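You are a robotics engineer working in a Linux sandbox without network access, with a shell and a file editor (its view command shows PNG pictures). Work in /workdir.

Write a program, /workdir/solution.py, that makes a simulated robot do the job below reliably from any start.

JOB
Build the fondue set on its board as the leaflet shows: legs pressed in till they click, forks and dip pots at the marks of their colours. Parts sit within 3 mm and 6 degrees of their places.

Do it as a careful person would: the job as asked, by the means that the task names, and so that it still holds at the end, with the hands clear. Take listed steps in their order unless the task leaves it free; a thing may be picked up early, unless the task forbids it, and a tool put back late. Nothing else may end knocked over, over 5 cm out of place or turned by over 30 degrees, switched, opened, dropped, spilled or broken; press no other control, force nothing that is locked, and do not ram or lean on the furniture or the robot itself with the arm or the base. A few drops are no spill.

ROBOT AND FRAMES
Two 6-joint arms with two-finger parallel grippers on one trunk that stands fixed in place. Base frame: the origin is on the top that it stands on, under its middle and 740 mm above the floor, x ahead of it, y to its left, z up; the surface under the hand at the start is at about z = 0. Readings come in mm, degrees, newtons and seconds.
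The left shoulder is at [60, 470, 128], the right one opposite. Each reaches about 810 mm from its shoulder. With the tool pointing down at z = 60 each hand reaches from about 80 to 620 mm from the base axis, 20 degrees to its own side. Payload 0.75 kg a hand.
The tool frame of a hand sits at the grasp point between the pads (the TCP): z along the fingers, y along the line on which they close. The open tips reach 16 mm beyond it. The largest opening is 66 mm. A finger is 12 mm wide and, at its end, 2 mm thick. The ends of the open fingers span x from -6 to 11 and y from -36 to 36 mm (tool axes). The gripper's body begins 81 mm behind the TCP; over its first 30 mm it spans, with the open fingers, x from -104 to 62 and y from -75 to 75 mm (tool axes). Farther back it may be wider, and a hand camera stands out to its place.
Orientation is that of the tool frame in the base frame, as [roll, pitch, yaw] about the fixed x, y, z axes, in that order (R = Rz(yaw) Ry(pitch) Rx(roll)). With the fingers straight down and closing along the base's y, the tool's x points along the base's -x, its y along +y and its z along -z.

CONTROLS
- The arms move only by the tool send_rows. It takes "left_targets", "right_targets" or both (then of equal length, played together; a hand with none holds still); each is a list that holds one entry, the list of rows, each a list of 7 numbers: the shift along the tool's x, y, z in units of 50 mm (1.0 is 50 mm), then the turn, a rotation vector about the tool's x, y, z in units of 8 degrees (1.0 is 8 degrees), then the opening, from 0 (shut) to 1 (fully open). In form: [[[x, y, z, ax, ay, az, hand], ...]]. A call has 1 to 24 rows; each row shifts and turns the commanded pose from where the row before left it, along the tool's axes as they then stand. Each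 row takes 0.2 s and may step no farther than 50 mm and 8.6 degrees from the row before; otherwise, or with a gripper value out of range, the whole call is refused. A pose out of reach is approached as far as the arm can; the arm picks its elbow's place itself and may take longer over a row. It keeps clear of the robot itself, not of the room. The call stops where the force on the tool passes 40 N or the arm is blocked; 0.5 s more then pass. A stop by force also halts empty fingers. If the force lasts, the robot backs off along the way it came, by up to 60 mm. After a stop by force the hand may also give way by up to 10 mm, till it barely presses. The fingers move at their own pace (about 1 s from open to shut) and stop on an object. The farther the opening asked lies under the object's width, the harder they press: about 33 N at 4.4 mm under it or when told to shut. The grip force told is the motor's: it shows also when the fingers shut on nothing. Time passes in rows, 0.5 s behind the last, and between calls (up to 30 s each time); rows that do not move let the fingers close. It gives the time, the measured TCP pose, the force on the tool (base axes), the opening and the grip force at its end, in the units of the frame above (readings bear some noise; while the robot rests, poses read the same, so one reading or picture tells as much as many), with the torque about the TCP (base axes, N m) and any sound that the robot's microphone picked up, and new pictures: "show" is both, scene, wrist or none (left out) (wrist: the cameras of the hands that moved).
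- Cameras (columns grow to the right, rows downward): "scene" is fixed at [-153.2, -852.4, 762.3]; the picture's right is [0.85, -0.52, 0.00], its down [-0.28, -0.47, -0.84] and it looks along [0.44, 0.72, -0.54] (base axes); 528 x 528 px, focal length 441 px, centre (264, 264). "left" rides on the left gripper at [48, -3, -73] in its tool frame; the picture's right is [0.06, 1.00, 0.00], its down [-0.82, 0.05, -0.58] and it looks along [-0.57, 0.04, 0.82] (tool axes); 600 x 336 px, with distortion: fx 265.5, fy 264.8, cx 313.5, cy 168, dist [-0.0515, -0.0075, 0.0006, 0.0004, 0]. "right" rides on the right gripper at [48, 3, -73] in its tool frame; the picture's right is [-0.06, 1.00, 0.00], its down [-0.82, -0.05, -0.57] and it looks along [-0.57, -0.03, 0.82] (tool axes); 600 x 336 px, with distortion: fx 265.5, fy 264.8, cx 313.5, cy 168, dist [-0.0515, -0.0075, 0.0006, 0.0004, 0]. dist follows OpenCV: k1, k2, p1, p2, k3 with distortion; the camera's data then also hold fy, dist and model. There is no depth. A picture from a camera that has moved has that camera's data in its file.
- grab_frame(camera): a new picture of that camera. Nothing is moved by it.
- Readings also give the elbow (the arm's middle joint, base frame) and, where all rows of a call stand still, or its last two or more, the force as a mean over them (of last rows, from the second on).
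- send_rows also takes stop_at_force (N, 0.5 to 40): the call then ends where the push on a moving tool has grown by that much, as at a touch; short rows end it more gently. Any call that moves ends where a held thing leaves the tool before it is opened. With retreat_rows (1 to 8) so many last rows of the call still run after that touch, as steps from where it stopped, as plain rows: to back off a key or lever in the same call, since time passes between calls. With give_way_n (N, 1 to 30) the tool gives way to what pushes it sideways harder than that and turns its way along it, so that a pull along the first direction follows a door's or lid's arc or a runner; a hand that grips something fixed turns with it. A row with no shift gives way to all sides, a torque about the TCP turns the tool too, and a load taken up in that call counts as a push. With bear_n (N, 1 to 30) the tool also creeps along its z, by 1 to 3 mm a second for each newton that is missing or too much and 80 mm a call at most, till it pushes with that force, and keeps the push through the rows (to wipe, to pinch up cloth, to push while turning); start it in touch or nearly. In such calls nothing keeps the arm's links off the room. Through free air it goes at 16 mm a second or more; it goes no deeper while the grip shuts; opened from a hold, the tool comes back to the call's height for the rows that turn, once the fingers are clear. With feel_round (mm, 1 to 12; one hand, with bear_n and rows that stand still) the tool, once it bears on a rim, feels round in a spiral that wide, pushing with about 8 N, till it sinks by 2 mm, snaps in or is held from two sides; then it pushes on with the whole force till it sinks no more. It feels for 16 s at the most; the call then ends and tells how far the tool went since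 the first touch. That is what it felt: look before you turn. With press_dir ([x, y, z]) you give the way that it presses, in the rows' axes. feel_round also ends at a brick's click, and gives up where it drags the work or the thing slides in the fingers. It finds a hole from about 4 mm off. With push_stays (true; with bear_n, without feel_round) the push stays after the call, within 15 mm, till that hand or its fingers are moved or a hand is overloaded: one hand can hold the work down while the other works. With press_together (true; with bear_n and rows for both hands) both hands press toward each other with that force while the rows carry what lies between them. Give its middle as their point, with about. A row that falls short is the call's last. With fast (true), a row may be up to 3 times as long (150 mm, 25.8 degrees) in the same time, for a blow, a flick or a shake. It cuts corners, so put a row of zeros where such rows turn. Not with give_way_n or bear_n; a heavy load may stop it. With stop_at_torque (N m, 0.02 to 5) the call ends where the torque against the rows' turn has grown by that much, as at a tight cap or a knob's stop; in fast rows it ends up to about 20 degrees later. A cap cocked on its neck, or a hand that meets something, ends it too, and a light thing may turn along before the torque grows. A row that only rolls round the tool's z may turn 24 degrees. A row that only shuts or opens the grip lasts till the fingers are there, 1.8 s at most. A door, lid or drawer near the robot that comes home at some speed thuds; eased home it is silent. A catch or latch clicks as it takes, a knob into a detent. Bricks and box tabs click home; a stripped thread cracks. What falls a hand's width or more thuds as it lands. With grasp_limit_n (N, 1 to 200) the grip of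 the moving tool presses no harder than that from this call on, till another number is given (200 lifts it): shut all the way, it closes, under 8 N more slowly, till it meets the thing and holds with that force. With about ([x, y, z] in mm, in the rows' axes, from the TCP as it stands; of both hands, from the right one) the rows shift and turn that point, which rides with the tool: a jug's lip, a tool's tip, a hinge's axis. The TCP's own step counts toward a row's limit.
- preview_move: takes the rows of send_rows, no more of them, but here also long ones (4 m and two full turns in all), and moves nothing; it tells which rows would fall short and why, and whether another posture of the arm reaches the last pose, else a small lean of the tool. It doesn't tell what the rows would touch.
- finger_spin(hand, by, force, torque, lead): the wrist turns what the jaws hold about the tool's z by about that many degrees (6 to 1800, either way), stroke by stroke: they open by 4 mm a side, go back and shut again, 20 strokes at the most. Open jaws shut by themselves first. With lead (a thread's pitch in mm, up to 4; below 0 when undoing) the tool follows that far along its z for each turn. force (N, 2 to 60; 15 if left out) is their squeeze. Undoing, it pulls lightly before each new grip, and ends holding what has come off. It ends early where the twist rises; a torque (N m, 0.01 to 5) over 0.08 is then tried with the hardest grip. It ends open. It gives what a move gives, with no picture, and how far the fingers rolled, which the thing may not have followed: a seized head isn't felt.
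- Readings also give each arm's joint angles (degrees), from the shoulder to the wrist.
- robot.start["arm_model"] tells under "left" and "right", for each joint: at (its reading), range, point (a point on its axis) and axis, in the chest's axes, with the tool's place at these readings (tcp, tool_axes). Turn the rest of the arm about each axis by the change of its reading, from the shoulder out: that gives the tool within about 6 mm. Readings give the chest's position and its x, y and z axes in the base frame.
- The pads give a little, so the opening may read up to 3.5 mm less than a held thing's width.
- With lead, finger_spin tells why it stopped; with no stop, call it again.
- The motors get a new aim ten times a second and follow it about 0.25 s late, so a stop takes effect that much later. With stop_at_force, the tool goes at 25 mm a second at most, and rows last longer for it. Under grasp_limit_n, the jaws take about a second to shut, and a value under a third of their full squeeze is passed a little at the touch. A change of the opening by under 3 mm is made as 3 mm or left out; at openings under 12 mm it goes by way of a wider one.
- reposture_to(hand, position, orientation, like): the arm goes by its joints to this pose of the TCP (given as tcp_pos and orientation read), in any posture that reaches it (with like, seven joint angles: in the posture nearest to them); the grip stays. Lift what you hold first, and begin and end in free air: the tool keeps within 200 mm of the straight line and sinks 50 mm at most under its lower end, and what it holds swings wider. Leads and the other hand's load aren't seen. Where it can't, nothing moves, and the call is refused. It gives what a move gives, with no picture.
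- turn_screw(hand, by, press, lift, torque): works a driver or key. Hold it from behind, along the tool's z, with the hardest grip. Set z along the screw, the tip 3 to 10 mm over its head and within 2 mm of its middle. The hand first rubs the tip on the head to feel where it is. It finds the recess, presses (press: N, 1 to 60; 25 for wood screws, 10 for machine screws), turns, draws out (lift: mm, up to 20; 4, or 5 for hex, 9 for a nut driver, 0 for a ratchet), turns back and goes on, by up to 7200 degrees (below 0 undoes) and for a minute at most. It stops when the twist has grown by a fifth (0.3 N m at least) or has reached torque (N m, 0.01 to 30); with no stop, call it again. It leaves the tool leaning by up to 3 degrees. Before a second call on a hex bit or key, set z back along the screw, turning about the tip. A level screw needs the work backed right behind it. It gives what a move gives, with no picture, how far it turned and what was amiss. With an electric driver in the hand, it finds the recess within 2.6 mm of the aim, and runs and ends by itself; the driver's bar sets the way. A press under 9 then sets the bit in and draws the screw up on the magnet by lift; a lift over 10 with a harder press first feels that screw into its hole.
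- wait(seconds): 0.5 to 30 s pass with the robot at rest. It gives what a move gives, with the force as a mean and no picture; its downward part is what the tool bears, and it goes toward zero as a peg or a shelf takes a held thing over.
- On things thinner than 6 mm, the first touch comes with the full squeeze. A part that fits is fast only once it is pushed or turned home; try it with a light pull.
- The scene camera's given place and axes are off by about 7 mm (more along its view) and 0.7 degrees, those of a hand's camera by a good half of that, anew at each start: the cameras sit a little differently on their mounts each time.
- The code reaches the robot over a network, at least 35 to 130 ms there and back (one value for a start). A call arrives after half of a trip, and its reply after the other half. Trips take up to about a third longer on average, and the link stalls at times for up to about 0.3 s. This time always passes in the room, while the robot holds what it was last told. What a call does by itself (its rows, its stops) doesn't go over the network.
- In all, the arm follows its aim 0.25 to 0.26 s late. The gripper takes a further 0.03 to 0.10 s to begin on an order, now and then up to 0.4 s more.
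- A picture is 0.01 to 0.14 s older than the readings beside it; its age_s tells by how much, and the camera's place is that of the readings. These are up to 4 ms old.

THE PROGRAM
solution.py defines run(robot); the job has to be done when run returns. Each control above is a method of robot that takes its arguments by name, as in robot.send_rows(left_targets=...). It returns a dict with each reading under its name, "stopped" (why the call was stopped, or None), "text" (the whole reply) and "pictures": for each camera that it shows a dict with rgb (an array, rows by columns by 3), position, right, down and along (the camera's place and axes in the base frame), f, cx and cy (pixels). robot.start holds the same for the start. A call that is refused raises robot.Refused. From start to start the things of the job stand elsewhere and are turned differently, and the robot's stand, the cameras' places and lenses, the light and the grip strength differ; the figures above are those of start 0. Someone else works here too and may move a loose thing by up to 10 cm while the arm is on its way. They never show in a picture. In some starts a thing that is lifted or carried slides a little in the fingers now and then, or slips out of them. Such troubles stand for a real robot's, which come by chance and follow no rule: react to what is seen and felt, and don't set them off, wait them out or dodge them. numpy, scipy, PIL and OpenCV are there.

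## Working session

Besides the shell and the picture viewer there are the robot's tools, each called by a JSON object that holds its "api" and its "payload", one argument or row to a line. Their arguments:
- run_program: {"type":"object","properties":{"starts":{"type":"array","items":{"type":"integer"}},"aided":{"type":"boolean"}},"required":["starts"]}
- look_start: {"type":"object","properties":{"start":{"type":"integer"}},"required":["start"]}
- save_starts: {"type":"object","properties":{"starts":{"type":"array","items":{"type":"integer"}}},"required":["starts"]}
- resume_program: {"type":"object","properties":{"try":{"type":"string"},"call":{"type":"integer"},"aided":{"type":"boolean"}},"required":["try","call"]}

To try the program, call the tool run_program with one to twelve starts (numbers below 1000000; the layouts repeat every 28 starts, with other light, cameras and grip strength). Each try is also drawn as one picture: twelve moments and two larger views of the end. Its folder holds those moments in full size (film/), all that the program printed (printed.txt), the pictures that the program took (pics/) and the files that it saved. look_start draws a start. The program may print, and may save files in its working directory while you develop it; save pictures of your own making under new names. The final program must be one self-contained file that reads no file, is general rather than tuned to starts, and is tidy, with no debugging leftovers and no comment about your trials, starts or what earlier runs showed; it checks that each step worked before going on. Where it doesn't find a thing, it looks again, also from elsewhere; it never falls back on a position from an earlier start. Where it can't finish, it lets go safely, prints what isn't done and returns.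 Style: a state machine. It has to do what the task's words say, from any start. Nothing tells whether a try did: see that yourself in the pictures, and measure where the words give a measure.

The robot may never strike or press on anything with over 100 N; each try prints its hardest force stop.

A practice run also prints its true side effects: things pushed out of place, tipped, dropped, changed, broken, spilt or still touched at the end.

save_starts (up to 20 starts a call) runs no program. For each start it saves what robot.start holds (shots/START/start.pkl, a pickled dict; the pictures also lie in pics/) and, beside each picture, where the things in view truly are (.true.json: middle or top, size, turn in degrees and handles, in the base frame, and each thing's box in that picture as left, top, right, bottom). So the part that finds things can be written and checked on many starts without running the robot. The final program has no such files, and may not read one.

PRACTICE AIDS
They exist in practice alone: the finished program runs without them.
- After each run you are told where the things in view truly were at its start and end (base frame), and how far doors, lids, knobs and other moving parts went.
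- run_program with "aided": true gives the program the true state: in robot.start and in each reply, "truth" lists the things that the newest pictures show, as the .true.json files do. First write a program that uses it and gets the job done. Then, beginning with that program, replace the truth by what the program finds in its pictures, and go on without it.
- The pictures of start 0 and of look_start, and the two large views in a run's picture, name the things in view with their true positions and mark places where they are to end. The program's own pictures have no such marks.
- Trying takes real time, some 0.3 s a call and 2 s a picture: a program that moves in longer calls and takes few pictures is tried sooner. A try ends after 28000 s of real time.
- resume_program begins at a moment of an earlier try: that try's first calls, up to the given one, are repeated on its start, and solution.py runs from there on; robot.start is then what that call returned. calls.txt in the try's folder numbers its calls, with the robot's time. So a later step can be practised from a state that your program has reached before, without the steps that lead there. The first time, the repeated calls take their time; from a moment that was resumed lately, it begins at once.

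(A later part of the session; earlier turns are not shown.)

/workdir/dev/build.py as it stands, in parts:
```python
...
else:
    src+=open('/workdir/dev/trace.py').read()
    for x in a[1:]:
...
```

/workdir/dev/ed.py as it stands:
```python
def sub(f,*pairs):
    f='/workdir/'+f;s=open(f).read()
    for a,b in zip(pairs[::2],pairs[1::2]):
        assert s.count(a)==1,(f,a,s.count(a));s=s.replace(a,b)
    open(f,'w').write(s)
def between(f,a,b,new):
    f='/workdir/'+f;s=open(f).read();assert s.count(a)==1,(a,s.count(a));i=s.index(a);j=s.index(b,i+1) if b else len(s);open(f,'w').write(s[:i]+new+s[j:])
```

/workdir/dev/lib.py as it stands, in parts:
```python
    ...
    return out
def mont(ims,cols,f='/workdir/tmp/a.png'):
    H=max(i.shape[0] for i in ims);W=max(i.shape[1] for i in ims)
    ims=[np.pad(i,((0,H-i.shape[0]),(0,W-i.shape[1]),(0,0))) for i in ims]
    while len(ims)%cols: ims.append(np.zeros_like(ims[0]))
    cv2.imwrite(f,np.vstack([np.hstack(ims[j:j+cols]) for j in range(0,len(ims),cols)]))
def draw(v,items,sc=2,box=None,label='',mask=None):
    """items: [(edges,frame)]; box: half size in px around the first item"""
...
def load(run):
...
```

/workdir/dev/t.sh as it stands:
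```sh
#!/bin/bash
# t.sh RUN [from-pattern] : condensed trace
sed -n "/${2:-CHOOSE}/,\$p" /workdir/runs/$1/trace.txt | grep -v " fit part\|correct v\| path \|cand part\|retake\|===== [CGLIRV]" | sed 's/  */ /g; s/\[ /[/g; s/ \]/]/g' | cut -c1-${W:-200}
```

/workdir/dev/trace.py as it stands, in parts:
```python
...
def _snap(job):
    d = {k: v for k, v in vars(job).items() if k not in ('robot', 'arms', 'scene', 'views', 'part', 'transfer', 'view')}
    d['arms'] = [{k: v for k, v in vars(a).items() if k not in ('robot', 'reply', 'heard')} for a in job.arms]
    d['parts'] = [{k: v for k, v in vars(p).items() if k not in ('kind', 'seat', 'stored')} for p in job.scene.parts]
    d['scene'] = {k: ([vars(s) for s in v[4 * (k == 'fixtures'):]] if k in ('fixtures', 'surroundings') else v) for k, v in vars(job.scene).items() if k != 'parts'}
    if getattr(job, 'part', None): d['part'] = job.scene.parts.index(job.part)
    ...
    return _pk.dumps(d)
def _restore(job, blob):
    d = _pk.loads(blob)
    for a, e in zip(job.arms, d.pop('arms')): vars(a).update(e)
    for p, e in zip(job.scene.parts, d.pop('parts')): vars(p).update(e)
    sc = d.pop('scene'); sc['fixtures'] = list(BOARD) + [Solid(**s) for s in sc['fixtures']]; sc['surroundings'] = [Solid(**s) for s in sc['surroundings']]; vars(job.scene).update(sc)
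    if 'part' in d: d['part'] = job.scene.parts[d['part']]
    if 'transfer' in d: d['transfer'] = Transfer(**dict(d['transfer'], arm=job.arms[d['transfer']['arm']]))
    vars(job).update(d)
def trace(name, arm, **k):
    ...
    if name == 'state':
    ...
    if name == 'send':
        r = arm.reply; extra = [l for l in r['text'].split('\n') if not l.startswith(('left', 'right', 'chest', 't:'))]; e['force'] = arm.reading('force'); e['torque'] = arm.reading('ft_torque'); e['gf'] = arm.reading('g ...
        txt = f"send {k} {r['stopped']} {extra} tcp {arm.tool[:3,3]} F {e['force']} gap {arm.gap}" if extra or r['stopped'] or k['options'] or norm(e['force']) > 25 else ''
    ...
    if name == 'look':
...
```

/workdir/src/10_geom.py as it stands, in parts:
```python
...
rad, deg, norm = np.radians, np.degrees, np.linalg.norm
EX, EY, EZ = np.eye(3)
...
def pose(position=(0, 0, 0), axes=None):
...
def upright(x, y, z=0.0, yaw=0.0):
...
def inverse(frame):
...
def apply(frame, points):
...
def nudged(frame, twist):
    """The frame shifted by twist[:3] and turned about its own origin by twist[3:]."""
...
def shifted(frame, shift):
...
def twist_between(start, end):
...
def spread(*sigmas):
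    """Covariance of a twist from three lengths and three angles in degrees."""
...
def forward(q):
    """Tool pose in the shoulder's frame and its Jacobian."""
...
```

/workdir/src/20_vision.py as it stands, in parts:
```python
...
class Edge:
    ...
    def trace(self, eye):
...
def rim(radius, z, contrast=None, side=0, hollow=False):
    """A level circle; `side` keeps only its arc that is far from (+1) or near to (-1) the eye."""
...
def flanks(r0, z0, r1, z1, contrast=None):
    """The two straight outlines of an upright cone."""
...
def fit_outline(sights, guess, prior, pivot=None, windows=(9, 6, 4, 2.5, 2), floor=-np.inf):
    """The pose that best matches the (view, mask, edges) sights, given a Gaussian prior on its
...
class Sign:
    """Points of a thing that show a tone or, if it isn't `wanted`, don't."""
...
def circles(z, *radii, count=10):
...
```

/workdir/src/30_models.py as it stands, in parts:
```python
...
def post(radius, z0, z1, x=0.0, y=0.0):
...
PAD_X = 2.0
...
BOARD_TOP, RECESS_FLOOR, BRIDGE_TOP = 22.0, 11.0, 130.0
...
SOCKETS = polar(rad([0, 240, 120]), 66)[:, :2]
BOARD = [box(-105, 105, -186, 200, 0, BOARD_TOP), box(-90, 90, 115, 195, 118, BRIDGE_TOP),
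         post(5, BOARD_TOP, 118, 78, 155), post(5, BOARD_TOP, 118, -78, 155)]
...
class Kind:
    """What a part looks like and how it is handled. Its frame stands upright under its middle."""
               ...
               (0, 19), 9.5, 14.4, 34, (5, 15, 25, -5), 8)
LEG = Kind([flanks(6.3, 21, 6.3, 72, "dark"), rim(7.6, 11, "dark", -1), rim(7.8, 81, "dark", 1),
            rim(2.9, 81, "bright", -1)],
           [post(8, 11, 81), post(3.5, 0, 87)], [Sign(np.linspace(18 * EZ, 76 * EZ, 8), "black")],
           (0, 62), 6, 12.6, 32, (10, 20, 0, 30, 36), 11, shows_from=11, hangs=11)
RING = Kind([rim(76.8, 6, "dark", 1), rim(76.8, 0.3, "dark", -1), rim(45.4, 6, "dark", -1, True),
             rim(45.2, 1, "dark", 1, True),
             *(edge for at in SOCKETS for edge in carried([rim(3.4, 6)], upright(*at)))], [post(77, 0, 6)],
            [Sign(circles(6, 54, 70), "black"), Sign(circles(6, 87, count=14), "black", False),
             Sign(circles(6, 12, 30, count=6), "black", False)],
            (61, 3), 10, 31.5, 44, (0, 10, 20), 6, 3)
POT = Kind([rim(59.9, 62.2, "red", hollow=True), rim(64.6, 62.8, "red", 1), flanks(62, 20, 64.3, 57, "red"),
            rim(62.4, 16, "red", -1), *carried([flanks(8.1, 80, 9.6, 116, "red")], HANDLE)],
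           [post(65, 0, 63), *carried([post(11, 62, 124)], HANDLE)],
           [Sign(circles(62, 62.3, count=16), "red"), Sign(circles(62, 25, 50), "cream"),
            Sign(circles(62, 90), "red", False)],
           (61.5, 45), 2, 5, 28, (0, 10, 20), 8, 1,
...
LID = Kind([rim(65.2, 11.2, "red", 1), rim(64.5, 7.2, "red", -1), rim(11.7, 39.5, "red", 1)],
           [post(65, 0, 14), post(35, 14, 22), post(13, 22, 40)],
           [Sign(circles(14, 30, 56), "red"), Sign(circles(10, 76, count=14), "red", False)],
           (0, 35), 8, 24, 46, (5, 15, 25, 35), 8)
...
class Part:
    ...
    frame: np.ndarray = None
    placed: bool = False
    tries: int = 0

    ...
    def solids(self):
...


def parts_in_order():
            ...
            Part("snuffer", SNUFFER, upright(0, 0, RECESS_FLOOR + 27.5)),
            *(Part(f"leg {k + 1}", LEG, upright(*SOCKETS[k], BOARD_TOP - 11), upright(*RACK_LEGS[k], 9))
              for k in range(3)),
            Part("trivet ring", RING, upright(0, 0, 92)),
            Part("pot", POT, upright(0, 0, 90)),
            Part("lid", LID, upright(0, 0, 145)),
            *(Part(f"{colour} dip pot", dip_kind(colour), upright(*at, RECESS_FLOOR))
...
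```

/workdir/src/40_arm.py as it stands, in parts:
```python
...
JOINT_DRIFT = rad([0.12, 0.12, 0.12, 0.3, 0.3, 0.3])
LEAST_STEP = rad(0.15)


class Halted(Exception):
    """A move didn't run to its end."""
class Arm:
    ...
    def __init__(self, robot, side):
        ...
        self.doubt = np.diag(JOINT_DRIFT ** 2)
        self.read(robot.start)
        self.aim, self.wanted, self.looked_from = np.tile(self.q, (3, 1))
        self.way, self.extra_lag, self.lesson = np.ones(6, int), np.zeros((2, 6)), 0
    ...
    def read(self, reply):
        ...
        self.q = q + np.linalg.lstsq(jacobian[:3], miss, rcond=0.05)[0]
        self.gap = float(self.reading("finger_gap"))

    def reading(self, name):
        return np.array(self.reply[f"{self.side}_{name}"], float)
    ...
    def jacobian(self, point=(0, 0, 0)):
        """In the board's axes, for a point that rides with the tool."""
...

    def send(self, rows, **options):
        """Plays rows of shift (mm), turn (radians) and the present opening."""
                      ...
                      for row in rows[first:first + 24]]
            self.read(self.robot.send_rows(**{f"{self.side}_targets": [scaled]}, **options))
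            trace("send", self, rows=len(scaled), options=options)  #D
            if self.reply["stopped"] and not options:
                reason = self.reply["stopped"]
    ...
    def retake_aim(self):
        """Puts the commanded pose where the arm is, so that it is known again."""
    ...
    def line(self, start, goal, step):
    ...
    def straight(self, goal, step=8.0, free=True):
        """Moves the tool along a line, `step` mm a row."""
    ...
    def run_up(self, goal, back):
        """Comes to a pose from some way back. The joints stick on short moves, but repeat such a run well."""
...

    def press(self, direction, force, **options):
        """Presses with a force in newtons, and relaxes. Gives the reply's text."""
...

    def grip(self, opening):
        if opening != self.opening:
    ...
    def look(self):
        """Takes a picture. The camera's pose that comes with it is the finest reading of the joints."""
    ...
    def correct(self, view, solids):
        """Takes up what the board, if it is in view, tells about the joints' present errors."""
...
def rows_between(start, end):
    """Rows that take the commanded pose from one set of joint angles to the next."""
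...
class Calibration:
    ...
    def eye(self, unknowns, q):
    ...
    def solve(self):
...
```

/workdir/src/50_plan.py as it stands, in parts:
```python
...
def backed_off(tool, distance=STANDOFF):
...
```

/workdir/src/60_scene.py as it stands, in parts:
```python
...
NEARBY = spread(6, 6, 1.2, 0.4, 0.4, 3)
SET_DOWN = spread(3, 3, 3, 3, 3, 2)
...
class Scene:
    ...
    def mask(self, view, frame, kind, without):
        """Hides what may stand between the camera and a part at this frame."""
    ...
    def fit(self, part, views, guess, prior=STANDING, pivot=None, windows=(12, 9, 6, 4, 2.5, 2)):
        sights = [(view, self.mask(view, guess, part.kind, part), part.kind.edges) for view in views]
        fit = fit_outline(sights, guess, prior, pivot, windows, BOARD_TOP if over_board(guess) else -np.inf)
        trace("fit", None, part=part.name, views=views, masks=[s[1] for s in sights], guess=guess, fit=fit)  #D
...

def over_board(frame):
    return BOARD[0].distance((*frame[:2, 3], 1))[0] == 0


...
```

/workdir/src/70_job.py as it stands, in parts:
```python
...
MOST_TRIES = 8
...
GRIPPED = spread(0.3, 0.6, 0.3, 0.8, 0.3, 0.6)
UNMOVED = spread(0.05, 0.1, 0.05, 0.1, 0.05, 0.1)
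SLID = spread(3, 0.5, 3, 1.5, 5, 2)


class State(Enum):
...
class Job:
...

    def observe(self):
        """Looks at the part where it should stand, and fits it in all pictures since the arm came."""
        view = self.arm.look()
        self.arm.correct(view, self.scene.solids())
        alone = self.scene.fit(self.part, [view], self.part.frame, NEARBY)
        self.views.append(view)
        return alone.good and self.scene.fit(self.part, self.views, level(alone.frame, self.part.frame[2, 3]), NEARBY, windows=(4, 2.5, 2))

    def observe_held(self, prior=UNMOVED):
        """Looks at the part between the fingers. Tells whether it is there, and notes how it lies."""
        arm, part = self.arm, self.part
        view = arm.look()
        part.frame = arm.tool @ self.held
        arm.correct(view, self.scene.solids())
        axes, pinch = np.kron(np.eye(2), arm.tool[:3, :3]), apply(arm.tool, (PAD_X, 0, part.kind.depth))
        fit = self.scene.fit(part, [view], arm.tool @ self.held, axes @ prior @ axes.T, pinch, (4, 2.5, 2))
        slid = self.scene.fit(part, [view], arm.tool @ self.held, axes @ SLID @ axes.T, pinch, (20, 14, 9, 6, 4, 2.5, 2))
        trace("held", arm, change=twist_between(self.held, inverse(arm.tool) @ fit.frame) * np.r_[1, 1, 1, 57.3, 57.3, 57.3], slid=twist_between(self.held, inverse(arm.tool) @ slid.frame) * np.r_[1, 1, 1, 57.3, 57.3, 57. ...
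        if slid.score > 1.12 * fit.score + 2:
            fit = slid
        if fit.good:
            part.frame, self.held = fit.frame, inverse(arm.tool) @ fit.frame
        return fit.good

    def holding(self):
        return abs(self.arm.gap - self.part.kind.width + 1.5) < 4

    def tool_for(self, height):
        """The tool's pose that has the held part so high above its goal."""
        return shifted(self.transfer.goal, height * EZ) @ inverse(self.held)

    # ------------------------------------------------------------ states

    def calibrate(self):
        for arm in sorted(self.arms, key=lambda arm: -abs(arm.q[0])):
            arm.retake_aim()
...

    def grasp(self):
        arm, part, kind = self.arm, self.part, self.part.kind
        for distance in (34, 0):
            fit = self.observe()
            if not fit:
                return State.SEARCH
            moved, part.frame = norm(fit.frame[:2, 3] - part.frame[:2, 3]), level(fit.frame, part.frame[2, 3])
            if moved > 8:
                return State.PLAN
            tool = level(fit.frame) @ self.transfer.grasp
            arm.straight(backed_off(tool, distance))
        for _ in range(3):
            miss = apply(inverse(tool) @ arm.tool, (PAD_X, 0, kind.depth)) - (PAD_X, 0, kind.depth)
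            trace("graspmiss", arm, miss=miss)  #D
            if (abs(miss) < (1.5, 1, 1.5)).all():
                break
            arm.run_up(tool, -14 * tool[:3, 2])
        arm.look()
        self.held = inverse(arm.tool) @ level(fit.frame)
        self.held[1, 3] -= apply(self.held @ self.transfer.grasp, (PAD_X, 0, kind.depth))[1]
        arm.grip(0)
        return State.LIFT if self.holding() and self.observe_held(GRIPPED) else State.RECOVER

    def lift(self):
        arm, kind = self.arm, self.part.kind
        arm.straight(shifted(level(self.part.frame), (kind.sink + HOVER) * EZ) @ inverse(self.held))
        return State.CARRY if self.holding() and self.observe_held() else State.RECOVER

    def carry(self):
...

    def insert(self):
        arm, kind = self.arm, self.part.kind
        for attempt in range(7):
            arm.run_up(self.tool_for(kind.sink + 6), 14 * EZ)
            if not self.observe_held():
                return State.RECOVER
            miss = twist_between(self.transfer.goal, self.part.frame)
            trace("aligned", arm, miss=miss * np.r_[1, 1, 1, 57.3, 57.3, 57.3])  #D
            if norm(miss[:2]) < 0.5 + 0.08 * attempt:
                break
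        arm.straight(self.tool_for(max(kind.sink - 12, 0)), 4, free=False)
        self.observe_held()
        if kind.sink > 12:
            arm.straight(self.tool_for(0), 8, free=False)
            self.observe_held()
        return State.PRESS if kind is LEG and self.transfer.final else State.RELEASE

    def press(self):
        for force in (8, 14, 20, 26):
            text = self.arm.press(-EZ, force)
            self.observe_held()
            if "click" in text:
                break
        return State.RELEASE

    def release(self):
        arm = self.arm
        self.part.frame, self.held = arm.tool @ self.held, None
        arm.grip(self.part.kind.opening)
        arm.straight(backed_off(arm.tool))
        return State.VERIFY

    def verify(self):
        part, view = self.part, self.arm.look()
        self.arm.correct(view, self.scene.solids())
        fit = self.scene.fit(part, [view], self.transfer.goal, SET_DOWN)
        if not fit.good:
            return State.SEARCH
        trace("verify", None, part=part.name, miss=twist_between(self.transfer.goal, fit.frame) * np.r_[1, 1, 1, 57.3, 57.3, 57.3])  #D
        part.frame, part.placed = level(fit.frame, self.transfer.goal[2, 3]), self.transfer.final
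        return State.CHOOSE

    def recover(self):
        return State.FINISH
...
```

```bash
cd /workdir && ls -la runs/*/log.pkl; sed -i "s/for run in \[.*\]:/for run in ['012_start0','009_start10','009_start0']:/" tmp/k.py; python3 tmp/k.py
```

```text
-rw-r--r-- 1 agent agent 10082345 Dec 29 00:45 runs/004_start9/log.pkl
-rw-r--r-- 1 agent agent 49043945 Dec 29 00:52 runs/005_start10/log.pkl
-rw-r--r-- 1 agent agent 49048471 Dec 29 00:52 runs/005_start23/log.pkl
-rw-r--r-- 1 agent agent 49048246 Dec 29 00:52 runs/005_start3/log.pkl
-rw-r--r-- 1 agent agent 36273331 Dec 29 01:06 runs/006_start0/log.pkl
-rw-r--r-- 1 agent agent     8623 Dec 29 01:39 runs/007_start0/log.pkl
-rw-r--r-- 1 agent agent     8623 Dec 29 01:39 runs/007_start21/log.pkl
-rw-r--r-- 1 agent agent     8623 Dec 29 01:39 runs/007_start26/log.pkl
-rw-r--r-- 1 agent agent 11573488 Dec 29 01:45 runs/008_start0/log.pkl
-rw-r--r-- 1 agent agent 11374303 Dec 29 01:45 runs/008_start21/log.pkl
-rw-r--r-- 1 agent agent 11234042 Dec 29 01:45 runs/008_start26/log.pkl
-rw-r--r-- 1 agent agent 21069841 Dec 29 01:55 runs/009_start0/log.pkl
-rw-r--r-- 1 agent agent 11539597 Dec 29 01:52 runs/009_start10/log.pkl
-rw-r--r-- 1 agent agent 15611031 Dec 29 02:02 runs/010_start0/log.pkl
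-rw-r--r-- 1 agent agent 20595466 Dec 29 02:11 runs/011_start0/log.pkl
-rw-r--r-- 1 agent agent 27958529 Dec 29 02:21 runs/012_start0/log.pklTraceback (most recent call last):
  File "/workdir/tmp/k.py", line 5, in <module>
    L=pickle.load(open(f'runs/{run}/log.pkl','rb'))
EOFError: Ran out of input
```

```bash
cd /workdir && python3 - <<'E'
import re
s=open('tmp/k.py').read()
s=s.replace("    L=pickle.load(open(f'runs/{run}/log.pkl','rb'))\n","    try: L=pickle.load(open(f'runs/{run}/log.pkl','rb'))\n    except Exception as x: print(run,x);continue\n").replace("'009_start0']","'009_start0','010_start0','011_start0']")
open('tmp/k.py','w').write(s)
E
python3 tmp/k.py; df -h /workdir | tail -1
```

```text
009_start10 Ran out of input
0 [-0.04 -0.06] corr -0.22 sd 2.54 0.45 544
1 [-0.16 -0.37] corr -0.21 sd 2.67 2.08 544
2 [-0.14 -0.39] corr -0.25 sd 4.24 2.45 544
3 [-0.01  0.03] corr -0.03 sd 1.02 0.25 544
4 [ 0.1  -0.02] corr 0.14 sd 1.93 1.42 544
5 [-0. -0.] corr -0.06 sd 7.69 0.03 544
/dev/vda        252G  2.4G   79G   3% /
```

```bash
cd /workdir && cat > tmp/k.py <<'E'
import sys;sys.path.insert(0,'/workdir/dev')
from lib import *
rows=[]
for run in ['012_start0','011_start0']:
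    L=pickle.load(open(f'runs/{run}/log.pkl','rb'))
    for p,e in zip(L,L[1:]):
        if e['name']=='follow' and p['name']=='send':
            T,J=forward(e['q']);tau=J[:3].T@p['force']/1000+J[3:].T@p['torque']
            rows.append((e['side']=='left',e['q'],e['aim']-e['q'],tau))
for j in range(6):
    d=np.array([deg(r[2][j]) for r in rows]);t=np.array([r[3][j] for r in rows])
    A=np.c_[d,np.ones(len(d))];c=np.linalg.lstsq(A,t,rcond=None)[0]
    print(j,c,'corr',np.corrcoef(d,t)[0,1].round(2),'sd',d.std().round(2),t.std().round(2),len(d), 'res',(A@c-t).std().round(2))
E
python3 tmp/k.py
```

```text
0 [-0.79 -0.11] corr -0.29 sd 0.15 0.42 80 res 0.4
1 [-1.01 -1.08] corr -0.5 sd 0.83 1.67 80 res 1.45
2 [-4.08 -1.26] corr -0.83 sd 0.51 2.49 80 res 1.38
3 [0.3  0.05] corr 0.32 sd 0.23 0.22 80 res 0.21
4 [1.78 0.27] corr 0.34 sd 0.28 1.48 80 res 1.39
5 [-0.01 -0.01] corr -0.11 sd 0.26 0.03 80 res 0.03
```

```bash
cd /workdir && cat > dev/x4.py <<'E'
def experiment(job):
    arm = job.arm
    K = np.array([43, 150, 227, 20, 60, 10.]) * 1000
    q0, aim0, T0, J = arm.q.copy(), arm.aim.copy(), arm.tool, arm.jacobian()
    corr = np.zeros(6)
    for F in (3, 6, 9, 12, 15, 18, 21, 24, 27, 30, 33, 36):
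        aim = aim0 + J[:3].T @ (-F * EZ) / K + corr
        rows = rows_between(arm.aim, aim); arm.aim = aim
        arm.send([rows[0] / 2] * 2 + [np.zeros(6)] * 2, show="none")
        f, t = arm.reading('force'), arm.reading('ft_torque')
        dev = twist_between(T0, arm.tool)
        Jb = forward(arm.q)[1]
        trace('push', arm, F=F, dev=dev * np.r_[1, 1, 1, 57.3, 57.3, 57.3], f=f, d=deg(aim - arm.q), tau=Jb[:3].T @ f / 1000 + Jb[3:].T @ t, gap=arm.gap)
        if arm.reply['stopped'] or 'click' in arm.reply['text']: print(arm.reply['text']); break
        dev[2] = 0
        corr -= 0.5 * np.linalg.solve(J, dev)
        if F > 30: job.observe_held()
    arm.retake_aim()
    job.observe_held()
    job.release(); job.verify()
E
python3 dev/build.py dev dev/x4.py resume runs/012_start0 145 PRESS
```

```text
resume at PRESS leg 1 145
1580 lines
```

{"api": "resume_program", "payload": {
  "try": "012_start0",
  "call": 145
}}

```text
start 0: the program ran to its end; ended at 301 s after 18 calls; force stops 1, the hardest at 40 N; side effects: none; picture: runs/013_start0/film.png
truly, at the start (base frame, mm): red fondue fork middle [304.0, 581.0, 106.0], turned -70.0 degrees; yellow fondue fork middle [338.0, 636.0, 106.0], turned -70.0 degrees; green fondue fork middle [351.0, 598.0, 106.0], turned -70.0 degrees; blue fondue fork middle [244.0, 602.0, 106.0], turned -70.0 degrees; white fondue fork middle [257.0, 564.0, 106.0], turned -70.0 degrees; purple fondue fork middle [291.0, 619.0, 106.0], turned -70.0 degrees; trivet ring middle [233.0, 382.0, 21.0], turned -90.0 degrees; spirit burner middle [73.0, 134.0, 18.0], turned 108.0 degrees; brass snuffer middle [454.0, 390.0, 12.0], turned -90.0 degrees; fondue pot middle [259.0, -430.0, 32.0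], turned 173.0 degrees; fondue pot lid middle [588.0, -366.0, 20.0], turned 120.0 degrees; green dip pot middle [457.0, -236.0, 19.0], turned -179.0 degrees; yellow dip pot middle [67.0, -268.0, 19.0], turned 101.0 degrees; blue dip pot middle [340.0, -208.0, 19.0], turned -62.0 degrees; burner stand leg middle [263.0, 519.0, 53.0], turned -70.0 degrees; burner stand leg middle [319.0, 540.0, 53.0], turned -70.0 degrees
truly, at the end (base frame, mm): red fondue fork middle [304.0, 581.0, 106.0], turned -70.0 degrees; blue fondue fork middle [244.0, 602.0, 106.0], turned -70.0 degrees; white fondue fork middle [257.0, 564.0, 106.0], turned -70.0 degrees; purple fondue fork middle [291.0, 619.0, 106.0], turned -70.0 degrees; trivet ring middle [233.0, 382.0, 21.0], turned -90.0 degrees; spirit burner middle [319.0, 51.0, 29.0], turned 120.0 degrees; brass snuffer middle [320.0, 50.0, 52.0], turned -120.0 degrees; fondue pot middle [259.0, -430.0, 32.0], turned 173.0 degrees; fondue pot lid middle [588.0, -366.0, 20.0], turned 120.0 degrees; green dip pot middle [457.0, -236.0, 19.0], turned -179.0 degrees; yellow dip pot middle [67.0, -268.0, 19.0], turned 101.0 degrees; blue dip pot middle [340.0, -208.0, 19.0], turned -62.0 degrees; burner stand leg middle [263.0, 519.0, 53.0], turned -70.0 degrees; burner stand leg middle [319.0, 540.0, 53.0], turned -70.0 degrees; burner stand leg middle [386.0, 50.0, 56.0], turned 166.0 degrees; fondue board middle [320.0, 50.0, 66.0], turned -90.0 degrees
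t: 295.1
left_tcp_pos: [386.1, 55.5, 42.8]
left_orientation: [173.9, 29.7, 159.6]
left_force: [2.6, -5.1, 0.0]
left_ft_torque: [-0.03, 0.12, 0.04]
left_finger_gap: 12.9
left_grasp_force: 33.2
left_joint angles: [60.5, 29.0, 0.0, 90.1, -33.4, 46.4, 62.0]
left_elbow: [157.0, 298.0, 361.1]
right_tcp_pos: [274.6, -516.0, 303.7]
right_orientation: [-177.5, -0.2, 163.0]
right_force: [0.2, 1.1, 0.9]
right_ft_torque: [0.0, 0.01, 0.0]
right_finger_gap: 66.1
right_grasp_force: 0.0
right_joint angles: [-9.9, -24.2, 0.0, 99.3, -2.5, 105.4, 6.4]
right_elbow: [-8.0, -457.9, 426.1]
left joints allow a turn about the tool's z of: [230.0, -110.0]
chest position: [0.0, 0.1, 128.2]
chest axes: [[1.0, 0.0, 0.0], [0.0, 1.0, 0.0], [0.0, 0.0, 1.0]]
stops so far: 1, the hardest at 40 N
stopped in row 3 (left hand): the force on the tool passed its limit at 40 N (the readings are from after the stop); the commanded pose is now the measured one
```

```bash
cd /workdir && W=260 dev/t.sh 013_start0 "push"
```

```text
146 280 l push F=3 dev=[1.27 0.33 -0.14 -0.31 0.06 -0.03] f=[-1.3 3.6 9.3] d=[-0.24 0.52 0.01 -0.39 0.14 -0.31] tau=[0.5 -5.05 -2.4 0.67 0.01 -0.01] gap=11.90
147 281 l send {'rows': 4, 'options': {'show': 'none'}} None [] tcp [65.4 0.29 80.34] F [0.1 4.1 13.9] gap 11.9
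147 281 l push F=6 dev=[0.97 0.41 -0.13 -0.4 0.18 0.21] f=[0.1 4.1 13.9] d=[-0.34 1.18 0.24 -0.75 0.39 -0.21] tau=[1.25 -7.46 -4.03 1.29 -0.08 0.02] gap=11.90
148 282 l send {'rows': 4, 'options': {'show': 'none'}} None [] tcp [64.8 0.47 80.14] F [0.8 0.9 19.4] gap 11.9
148 282 l push F=9 dev=[0.37 0.6 -0.34 -0.35 0.3 0.28] f=[0.8 0.9 19.4] d=[-0.42 1.84 0.43 -1.05 0.58 -0.21] tau=[0.52 -10.46 -6.78 1.62 -0.9 -0.01] gap=11.90
149 284 l send {'rows': 4, 'options': {'show': 'none'}} None [] tcp [63.07 1.22 79.] F [-0.3 1.8 20.] gap 11.9
149 284 l push F=12 dev=[-1.36 1.34 -1.48 0.01 0.66 0.31] f=[-0.3 1.8 20.] d=[-0.41 2.48 0.62 -1.09 0.39 -0.42] tau=[0.3 -10.74 -6.62 1.55 -0.77 0.01] gap=11.90
150 285 l send {'rows': 4, 'options': {'show': 'none'}} None ['heard: snap'] tcp [63.17 1.53 72.96] F [3.8 -1.7 21.7] gap 11.9
150 285 l push F=15 dev=[-1.26 1.65 -7.52 0.16 1.08 0.69] f=[3.8 -1.7 21.7] d=[-0.54 2.53 0.84 -1.14 0.54 -0.19] tau=[1.11 -11.62 -8.35 1.83 -1.3 -0.15] gap=11.90
151 287 l send {'rows': 4, 'options': {'show': 'none'}} None [] tcp [62.45 1.84 67.95] F [6.3 -5.5 23.4] gap 11.9
151 287 l push F=18 dev=[-1.98 1.96 -12.53 0.26 1.35 0.78] f=[6.3 -5.5 23.4] d=[-0.62 2.75 1.01 -1.03 0.57 -0.17] tau=[0.87 -12.7 -10.16 2.31 -2.05 -0.04] gap=11.90
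152 288 l send {'rows': 4, 'options': {'show': 'none'}} None [] tcp [60.49 2.28 58.5] F [3.5 0.3 21.4] gap 11.5
152 288 l push F=21 dev=[-3.94 2.4 -21.97 0.65 1.68 0.49] f=[3.5 0.3 21.4] d=[-0.6 2.68 0.85 -0.96 0.91 -0.24] tau=[1.46 -11.67 -7.9 1.83 -1.2 -0.14] gap=11.50
153 289 l send {'rows': 4, 'options': {'show': 'none'}} None [] tcp [60.26 2.32 53.05] F [5.7 -5.7 24.3] gap 11.5
153 289 l push F=24 dev=[-4.17 2.44 -27.43 0.64 1.8 0.83] f=[5.7 -5.7 24.3] d=[-0.6 2.82 1.14 -0.76 0.65 -0.14] tau=[0.63 -13.34 -10.44 2. -2.12 -0.21] gap=11.50
154 291 l send {'rows': 4, 'options': {'show': 'none'}} None [] tcp [60.38 2.2 46.74] F [4.5 -4.8 27.3] gap 11.5
154 291 l push F=27 dev=[-4.05 2.32 -33.74 0.91 1.64 0.78] f=[4.5 -4.8 27.3] d=[-0.52 2.79 1.5 -0.95 0.36 0.] tau=[0.41 -14.92 -11.02 2.1 -2.02 -0.23] gap=11.50
155 292 l send {'rows': 4, 'options': {'show': 'none'}} None [] tcp [59.41 2.59 43.43] F [5.7 -6.4 31.6] gap 12.2
155 292 l push F=30 dev=[-5.02 2.71 -37.04 0.81 1.22 0.26] f=[5.7 -6.4 31.6] d=[-0.37 3.4 1.21 -1.44 0.54 0.06] tau=[0.4 -17.21 -12.93 2.6 -2.33 -0.16] gap=12.20
156 294 l send {'rows': 4, 'options': {'show': 'none'}} None [] tcp [58.81 2.8 41.97] F [0.2 -1.2 34.6] gap 12.9
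156 294 l push F=33 dev=[-5.62 2.92 -38.5 0.68 1.3 0.18] f=[0.2 -1.2 34.6] d=[-0.29 4.17 1.17 -1.33 0.33 -0.29] tau=[-0.22 -18.17 -11.61 2.33 -1.28 -0.1] gap=12.90
157 294 l held change=[-0. -0. -0. -0. 0. 0.] slid=[-0.11 -0. -0.1 -0. 0. 0.] scores=[0.94 1. 0.06] at=[58.48 3.64 -25.92]
158 295 l send {'rows': 4, 'options': {'show': 'none'}} stopped in row 3 (left hand): the force on the tool passed its limit at 40 N (the readings are from after the stop); the commanded pose is now the measured one ['stops so far: 1, the hardest at 40 N', 'st
158 295 l push F=36 dev=[-5.88 2.36 -39.22 0.4 1.32 0.62] f=[2.6 -5.1 0.] d=[-0.15 4.88 1.35 -1.27 -0.06 -0.07] tau=[-0.55 -0.46 -1.79 0.07 -1.05 -0.06] gap=12.90
160 296 l held change=[0. 0. -0. 0. -0. 0.] slid=[0. 0. -0. 0. -0. 0.] scores=[0. 0. 0.] at=[58.06 2.71 -26.56]
161 298 l send {'rows': 3, 'options': {}} None ['stops so far: 1, the hardest at 40 N'] tcp [59.69 4.46 40.96] F [-0.4 1.6 9.] gap 31.5
162 300 l send {'rows': 10, 'options': {}} None ['stops so far: 1, the hardest at 40 N'] tcp [33.57 9.48 90.66] F [6.8 -11.8 -2.8] gap 31.8
162 300 l follow [33.57 9.48 90.66] dq [-0.12 0.08 0.32 0.63 -0.1 -0.45] way --+-++ F [6.8 -11.8 -2.8]
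163 300 verify part=leg 1 miss=[-1.45 0.27 0.78 -0.05 0.64 -0.]
```

```bash
cd /workdir
cat > tmp/z.py <<'E'
import sys;sys.path.insert(0,'/workdir/dev')
from lib import *
L,V=load('012_start0');ims=[]
for k in (50,52,54,57,67,69):
    v=V[k];F=[e for e in L if e['name']=='fit' and k in e['views']];e=F[0] if k>51 and k!=65 else F[-1];v.eye=e['eyes'][e['views'].index(k)]
    v.rgb=255*(np.clip(v.rgb,0,255)/255)**.6;fr=e['fit']['frame']
    P=np.vstack([circles(81,7.8,count=16),circles(87,1.5,count=4),circles(81,2.9,count=8),circles(72,6.3,count=2)])
    ims.append(draw(v,[(P,fr)],5,45,k))
os.remove('tmp/a.png');mont(ims,3)
E
python3 tmp/z.py
```

```text
(no output)
```

View /workdir/tmp/a.png

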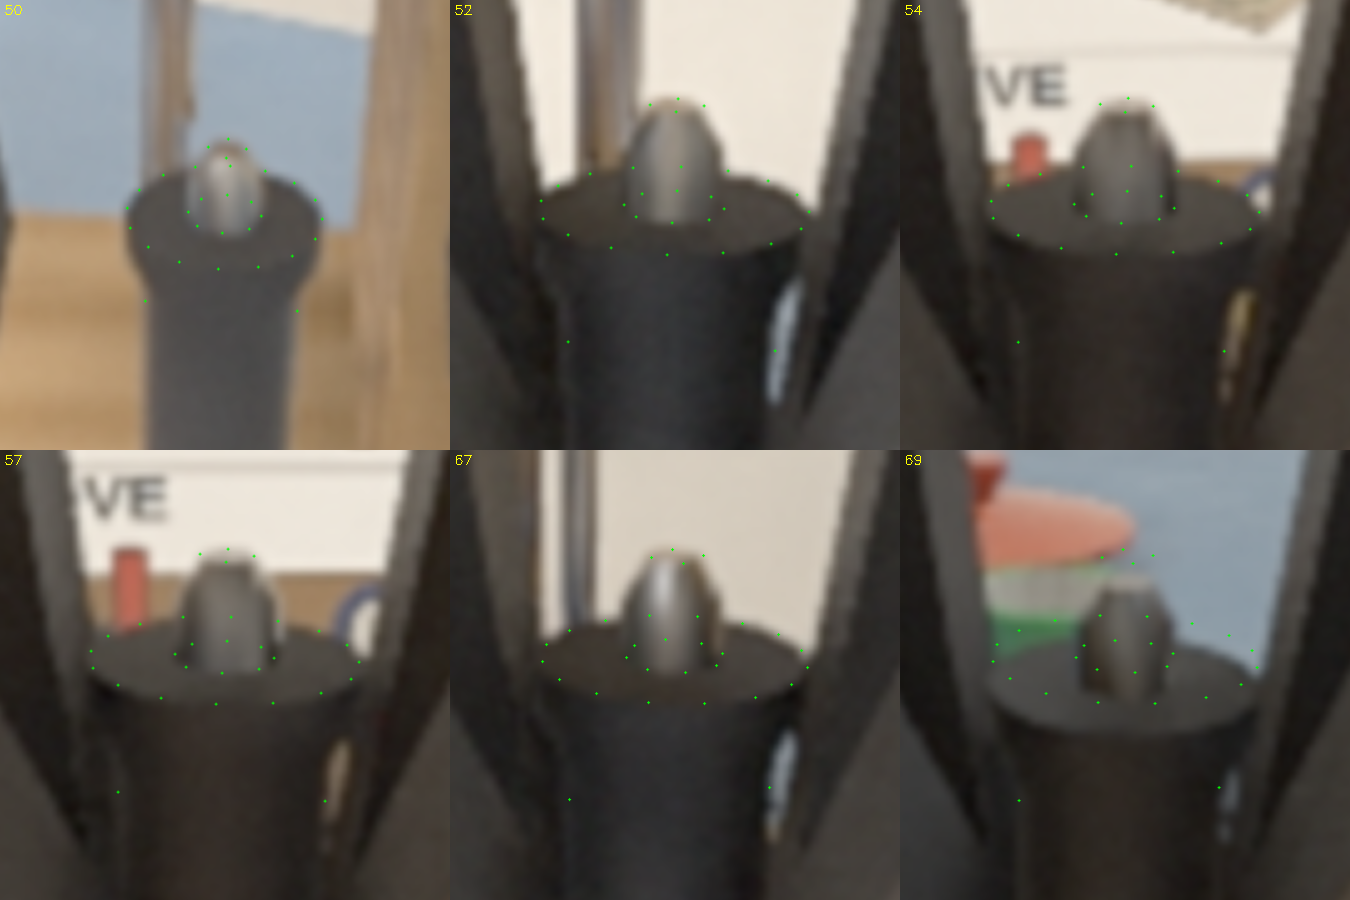

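```bash
cd /workdir && cat > tmp/z.py <<'E'
import sys;sys.path.insert(0,'/workdir/dev')
from lib import *
L,V=load('012_start0');ims=[]
for k in (52,53,54,55,57,67,68,69,70,71,72,73):
    v=V[k];im=(255*(np.clip(v.rgb,0,255)/255)**.6).astype(np.uint8)[::-1,::-1,::-1][100:336,268:308]
    im=cv2.resize(im,None,fx=3,fy=4,interpolation=cv2.INTER_CUBIC)
    for y in range(0,944,80): im[y,:12]=(0,255,0)
    cv2.putText(im,str(k),(14,14),0,.5,(0,0,255),1);ims.append(im)
os.remove('tmp/a.png');mont(ims,12)
E
python3 tmp/z.py
```

```text
(no output)
```

View /workdir/tmp/a.png

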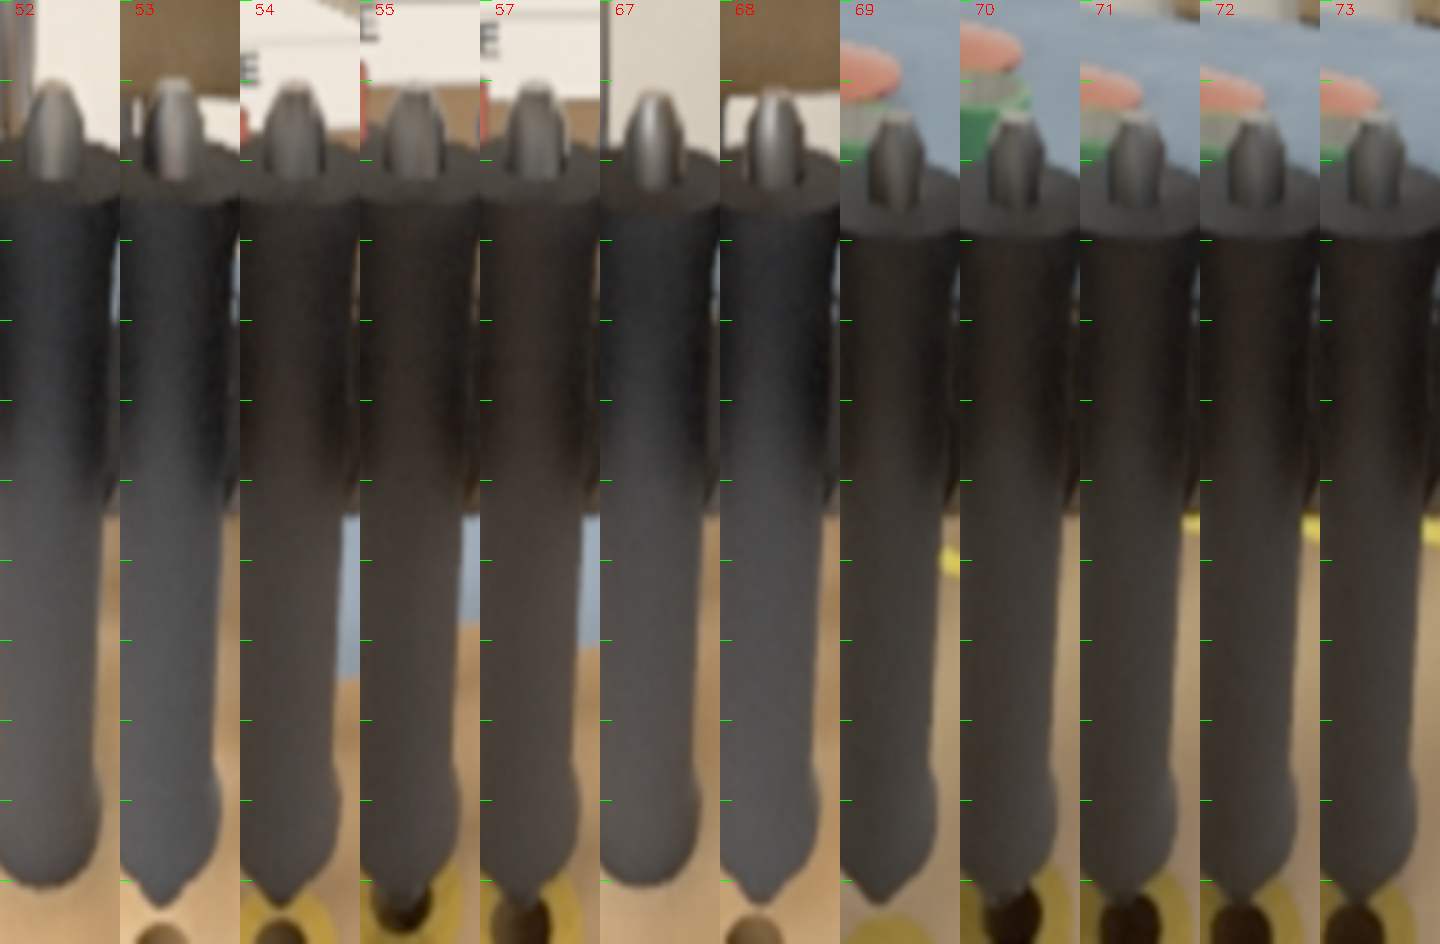

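```bash
cd /workdir && python3 - <<'E'
import sys;sys.path.insert(0,'dev')
from ed import *
between('src/30_models.py','LEG = Kind(','RING = Kind(','''LEG = Kind([flanks(6.3, 21, 6.3, 72, "dark"), rim(7.6, 11, "dark", -1), rim(7.8, 81, "dark", 1),
            rim(7.8, 81, "bright", -1), flanks(2.9, 84, 1.6, 87)],
           [post(8, 11, 81), post(3.5, 0, 87)], [Sign(np.linspace(18 * EZ, 76 * EZ, 8), "black")],
           (0, 62), 6, 12.6, 32, (10, 20, 0, 30, 36), 11, shows_from=11, hangs=11)
# A leg slides through the fingers before it clicks, so it is pressed on its collar, astride its pin.
LEG_PIN = replace(LEG, pinch=(0, 83), depth=15.5, width=5.6, opening=9, leans=(10, 20, 30), sink=0, hangs=0)
''')
sub('src/30_models.py','upright(*SOCKETS[k], BOARD_TOP - 11)','upright(*SOCKETS[k], 12.5)',
    'Part("trivet ring", RING, upright(0, 0, 92))','Part("trivet ring", RING, upright(0, 0, 93.5))',
    'Part("pot", POT, upright(0, 0, 90))','Part("pot", POT, upright(0, 0, 91.5))',
    'Part("lid", LID, upright(0, 0, 145))','Part("lid", LID, upright(0, 0, 146.5))',
    '    placed: bool = False\n','    handled: bool = False\n    placed: bool = False\n')
sub('src/40_arm.py','LEAST_STEP = rad(0.15)\n','LEAST_STEP = rad(0.15)\nSTIFFNESS = 1000 * np.array([100, 206, 330, 100, 120, 30])   # N mm per radian\nHARDEST_PUSH = 35.0\n',
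'        self.read(robot.start)\n','        self.heard = []\n        self.read(robot.start)\n',
'        self.gap = float(self.reading("finger_gap"))\n','        self.gap = float(self.reading("finger_gap"))\n        self.heard += [line for line in reply["text"].splitlines() if line.startswith("heard")]\n',
'''    def send(self, rows, **options):''','''    def send(self, rows):''',
'''[scaled]}, **options))
            trace("send", self, rows=len(scaled), options=options)  #D
            if self.reply["stopped"] and not options:''','''[scaled]}))
            trace("send", self, rows=len(scaled), options={})  #D
            if self.reply["stopped"]:''')
between('src/40_arm.py','    def press(self','    def grip(','''    def steer(self, aim):
        rows, self.aim = rows_between(self.aim, aim), aim
        self.send([row / 2 for row in rows for _ in range(2)] + [np.zeros(6)] * 2)

    @property
    def clicked(self):
        return any("snap" in line or "click" in line for line in self.heard)

    def press_down(self):
        """Presses ever harder till it clicks, and eases off. Each joint is loaded by its share, so that
        the tool keeps its place."""
        start, resting, jacobian = self.tool, self.aim, self.jacobian()
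        for _ in range(16):
            astray = twist_between(start, self.tool)
            trace("push", self, astray=astray * np.r_[1, 1, 1, 57.3, 57.3, 57.3], f=self.reading("force"), gap=self.gap)  #D
            if self.clicked or astray[2] < -9 or norm(self.reading("force")) > HARDEST_PUSH:
                break
            astray[2] = 0
            self.steer(self.aim - 3 * jacobian[2] / STIFFNESS - 0.5 * np.linalg.solve(jacobian, astray))
        self.steer(resting)
        self.lesson = 0

''')
sub('src/70_job.py','SLID = spread(3, 0.5, 3, 1.5, 5, 2)\n','''SLID = spread(1.2, 0.3, 1.2, 0.8, 2.5, 0.8)
SLIDES = list(product((0, 1.5, 3, 5, 7.5, 10.5), (0, -3, 3, -7, 7)))    # mm down and degrees of swing
''')
between('src/70_job.py','    def observe(self):','    def holding(','''    def observe(self):
        """Looks at the part where it should stand, and fits it in all pictures since the arm came."""
        part, view = self.part, self.arm.look()
        self.arm.correct(view, self.scene.solids())
        prior = SET_DOWN if part.handled else NEARBY
        alone = self.scene.fit(part, [view], part.frame, prior)
        self.views.append(view)
        guess = shifted(part.frame, (alone.frame - part.frame)[:3, 3] * (1, 1, 0))
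        return alone.good and self.scene.fit(part, self.views, guess, prior, windows=(6, 4, 2.5, 2))

    def observe_held(self, prior=UNMOVED):
        """Looks at the part between the fingers. Tells whether it is there, and notes how it lies."""
        arm, part = self.arm, self.part
        view = arm.look()
        part.frame = arm.tool @ self.held
        arm.correct(view, self.scene.solids())
        axes, pinch = np.kron(np.eye(2), arm.tool[:3, :3]), apply(arm.tool, (PAD_X, 0, part.kind.depth))
        expected = arm.tool @ self.held
        sights = [(view, self.scene.mask(view, expected, part.kind, part), part.kind.edges)]

        def fitted(prior, down=0, swing=0):
            guess = nudged(pose(pinch), np.r_[-down * EZ, rad(swing) * arm.tool[:3, 1]]) @ pose(-pinch) @ expected
            return fit_outline(sights, guess, axes @ prior @ axes.T, pinch, (4, 2.5, 2), floor_under(guess))
        fit = fitted(prior)
        slid = max(((fitted(SLID, *slide), slide) for slide in SLIDES),
                   key=lambda entry: entry[0].score - 0.25 * norm(entry[1]))[0]
        trace("held", arm, change=twist_between(self.held, inverse(arm.tool) @ fit.frame) * np.r_[1, 1, 1, 57.3, 57.3, 57.3], slid=twist_between(self.held, inverse(arm.tool) @ slid.frame) * np.r_[1, 1, 1, 57.3, 57.3, 57.3], scores=np.array([fit.score, slid.score, fit.share]), at=fit.frame[:3, 3], view=view)  #D
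        if slid.score > 1.1 * fit.score + 3:
            fit = slid
        trace("fit", None, part=part.name, views=[view], masks=[sights[0][1]], guess=expected, fit=fit)  #D
        if fit.good:
            part.frame, self.held = fit.frame, inverse(arm.tool) @ fit.frame
        return fit.good

''')
between('src/70_job.py','    def grasp(self):','    def lift(','''    def grasp(self):
        arm, part, kind = self.arm, self.part, self.part.kind
        for distance in (34, 0):
            fit = self.observe()
            if not fit:
                return State.SEARCH
            moved = (fit.frame - part.frame)[:3, 3] * (1, 1, 0)
            part.frame = shifted(part.frame, moved)
            if norm(moved) > 8:
                return State.PLAN
            tool = fit.frame @ self.transfer.grasp
            arm.straight(backed_off(tool, distance), free=kind is not LEG_PIN or distance > 0)
        for _ in range(0 if kind is LEG_PIN else 3):
            miss = apply(inverse(tool) @ arm.tool, (PAD_X, 0, kind.depth)) - (PAD_X, 0, kind.depth)
            trace("graspmiss", arm, miss=miss)  #D
            if (abs(miss) < (1.5, 1, 2)).all():
                break
            arm.run_up(tool, -14 * tool[:3, 2])
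        arm.look()
        trace("gripping", arm, miss=apply(inverse(tool) @ arm.tool, (PAD_X, 0, kind.depth)) - (PAD_X, 0, kind.depth))  #D
        self.held, part.handled = inverse(arm.tool) @ fit.frame, True
        self.held[1, 3] -= apply(self.held @ self.transfer.grasp, (PAD_X, 0, kind.depth))[1]
        arm.grip(0)
        if kind is LEG_PIN:
            return State.PRESS
        return State.LIFT if self.holding() and self.observe_held(GRIPPED) else State.RECOVER

''')
between('src/70_job.py','    def insert(self):','    def recover(','''    def insert(self):
        arm, kind = self.arm, self.part.kind
        arm.heard = []
        for attempt in range(7):
            arm.run_up(self.tool_for(kind.sink + 6), 14 * EZ)
            if not self.observe_held():
                return State.RECOVER
            miss = twist_between(self.transfer.goal, self.part.frame)
            trace("aligned", arm, miss=miss * np.r_[1, 1, 1, 57.3, 57.3, 57.3])  #D
            if norm(miss[:2]) < 0.5 + 0.1 * attempt:
                break
        for height, step in [(kind.sink - 12, 4), (0, 8)] if kind.sink > 12 else [(0, 4)]:
            arm.straight(self.tool_for(height), step, free=False)
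            self.observe_held()
            miss = twist_between(self.transfer.goal, self.part.frame)
            trace("lowered", arm, miss=miss * np.r_[1, 1, 1, 57.3, 57.3, 57.3])  #D
            if miss[2] > height + 0.45 * min(kind.sink, 12) + 1:
                self.part.tries += 1
                return State.INSERT if self.part.tries <= MOST_TRIES else State.FINISH
        return State.RELEASE

    def press(self):
        self.arm.press_down()
        return State.RELEASE

    def release(self):
        arm = self.arm
        self.part.frame, self.held = arm.tool @ self.held, None
        arm.grip(self.part.kind.opening)
        arm.straight(backed_off(arm.tool))
        return State.VERIFY

    def verify(self):
        part, goal, view = self.part, self.transfer.goal, self.arm.look()
        self.arm.correct(view, self.scene.solids())
        fit = self.scene.fit(part, [view], goal, SET_DOWN)
        if not fit.good:
            return State.SEARCH
        miss = twist_between(goal, fit.frame)
        trace("verify", None, part=part.name, miss=miss * np.r_[1, 1, 1, 57.3, 57.3, 57.3], heard=self.arm.heard)  #D
        seated = norm(miss[:2]) < 2.6 and abs(miss[2]) < 4 and norm(miss[3:]) < rad(5)
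        part.frame = goal if seated else fit.frame
        part.placed = seated and self.transfer.final
        if part.kind in (LEG, LEG_PIN):
            part.kind = LEG_PIN if part.placed else LEG
            part.placed = part.placed and self.arm.clicked
        return State.CHOOSE

''')
sub('src/60_scene.py','windows, BOARD_TOP if over_board(guess) else -np.inf)','windows, floor_under(guess))',
'''def over_board(frame):
    return BOARD[0].distance((*frame[:2, 3], 1))[0] == 0
''','''def floor_under(frame):
    """The height under which a part is hidden in the board."""
    return BOARD_TOP if BOARD[0].distance((*frame[:2, 3], 1))[0] == 0 else -np.inf
''')
sub('dev/trace.py',"d['parts'] = [{k: v for k, v in vars(p).items() if k not in ('kind', 'seat', 'stored')} for p in job.scene.parts]",
"d['parts'] = [dict({k: v for k, v in vars(p).items() if k not in ('kind', 'seat', 'stored')}, pin=p.kind is LEG_PIN) for p in job.scene.parts]",
"    for p, e in zip(job.scene.parts, d.pop('parts')): vars(p).update(e)\n","    for p, e in zip(job.scene.parts, d.pop('parts')):\n        if e.pop('pin', 0): p.kind = LEG_PIN\n        vars(p).update(e)\n",
"if not l.startswith(('left', 'right', 'chest', 't:'))]","if not l.startswith(('left', 'right', 'chest', 't:', 'stops so'))]")
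E
python3 dev/build.py dev resume runs/012_start0 120 PLAN
```

```text
resume at PLAN leg 1 120
1605 lines
```

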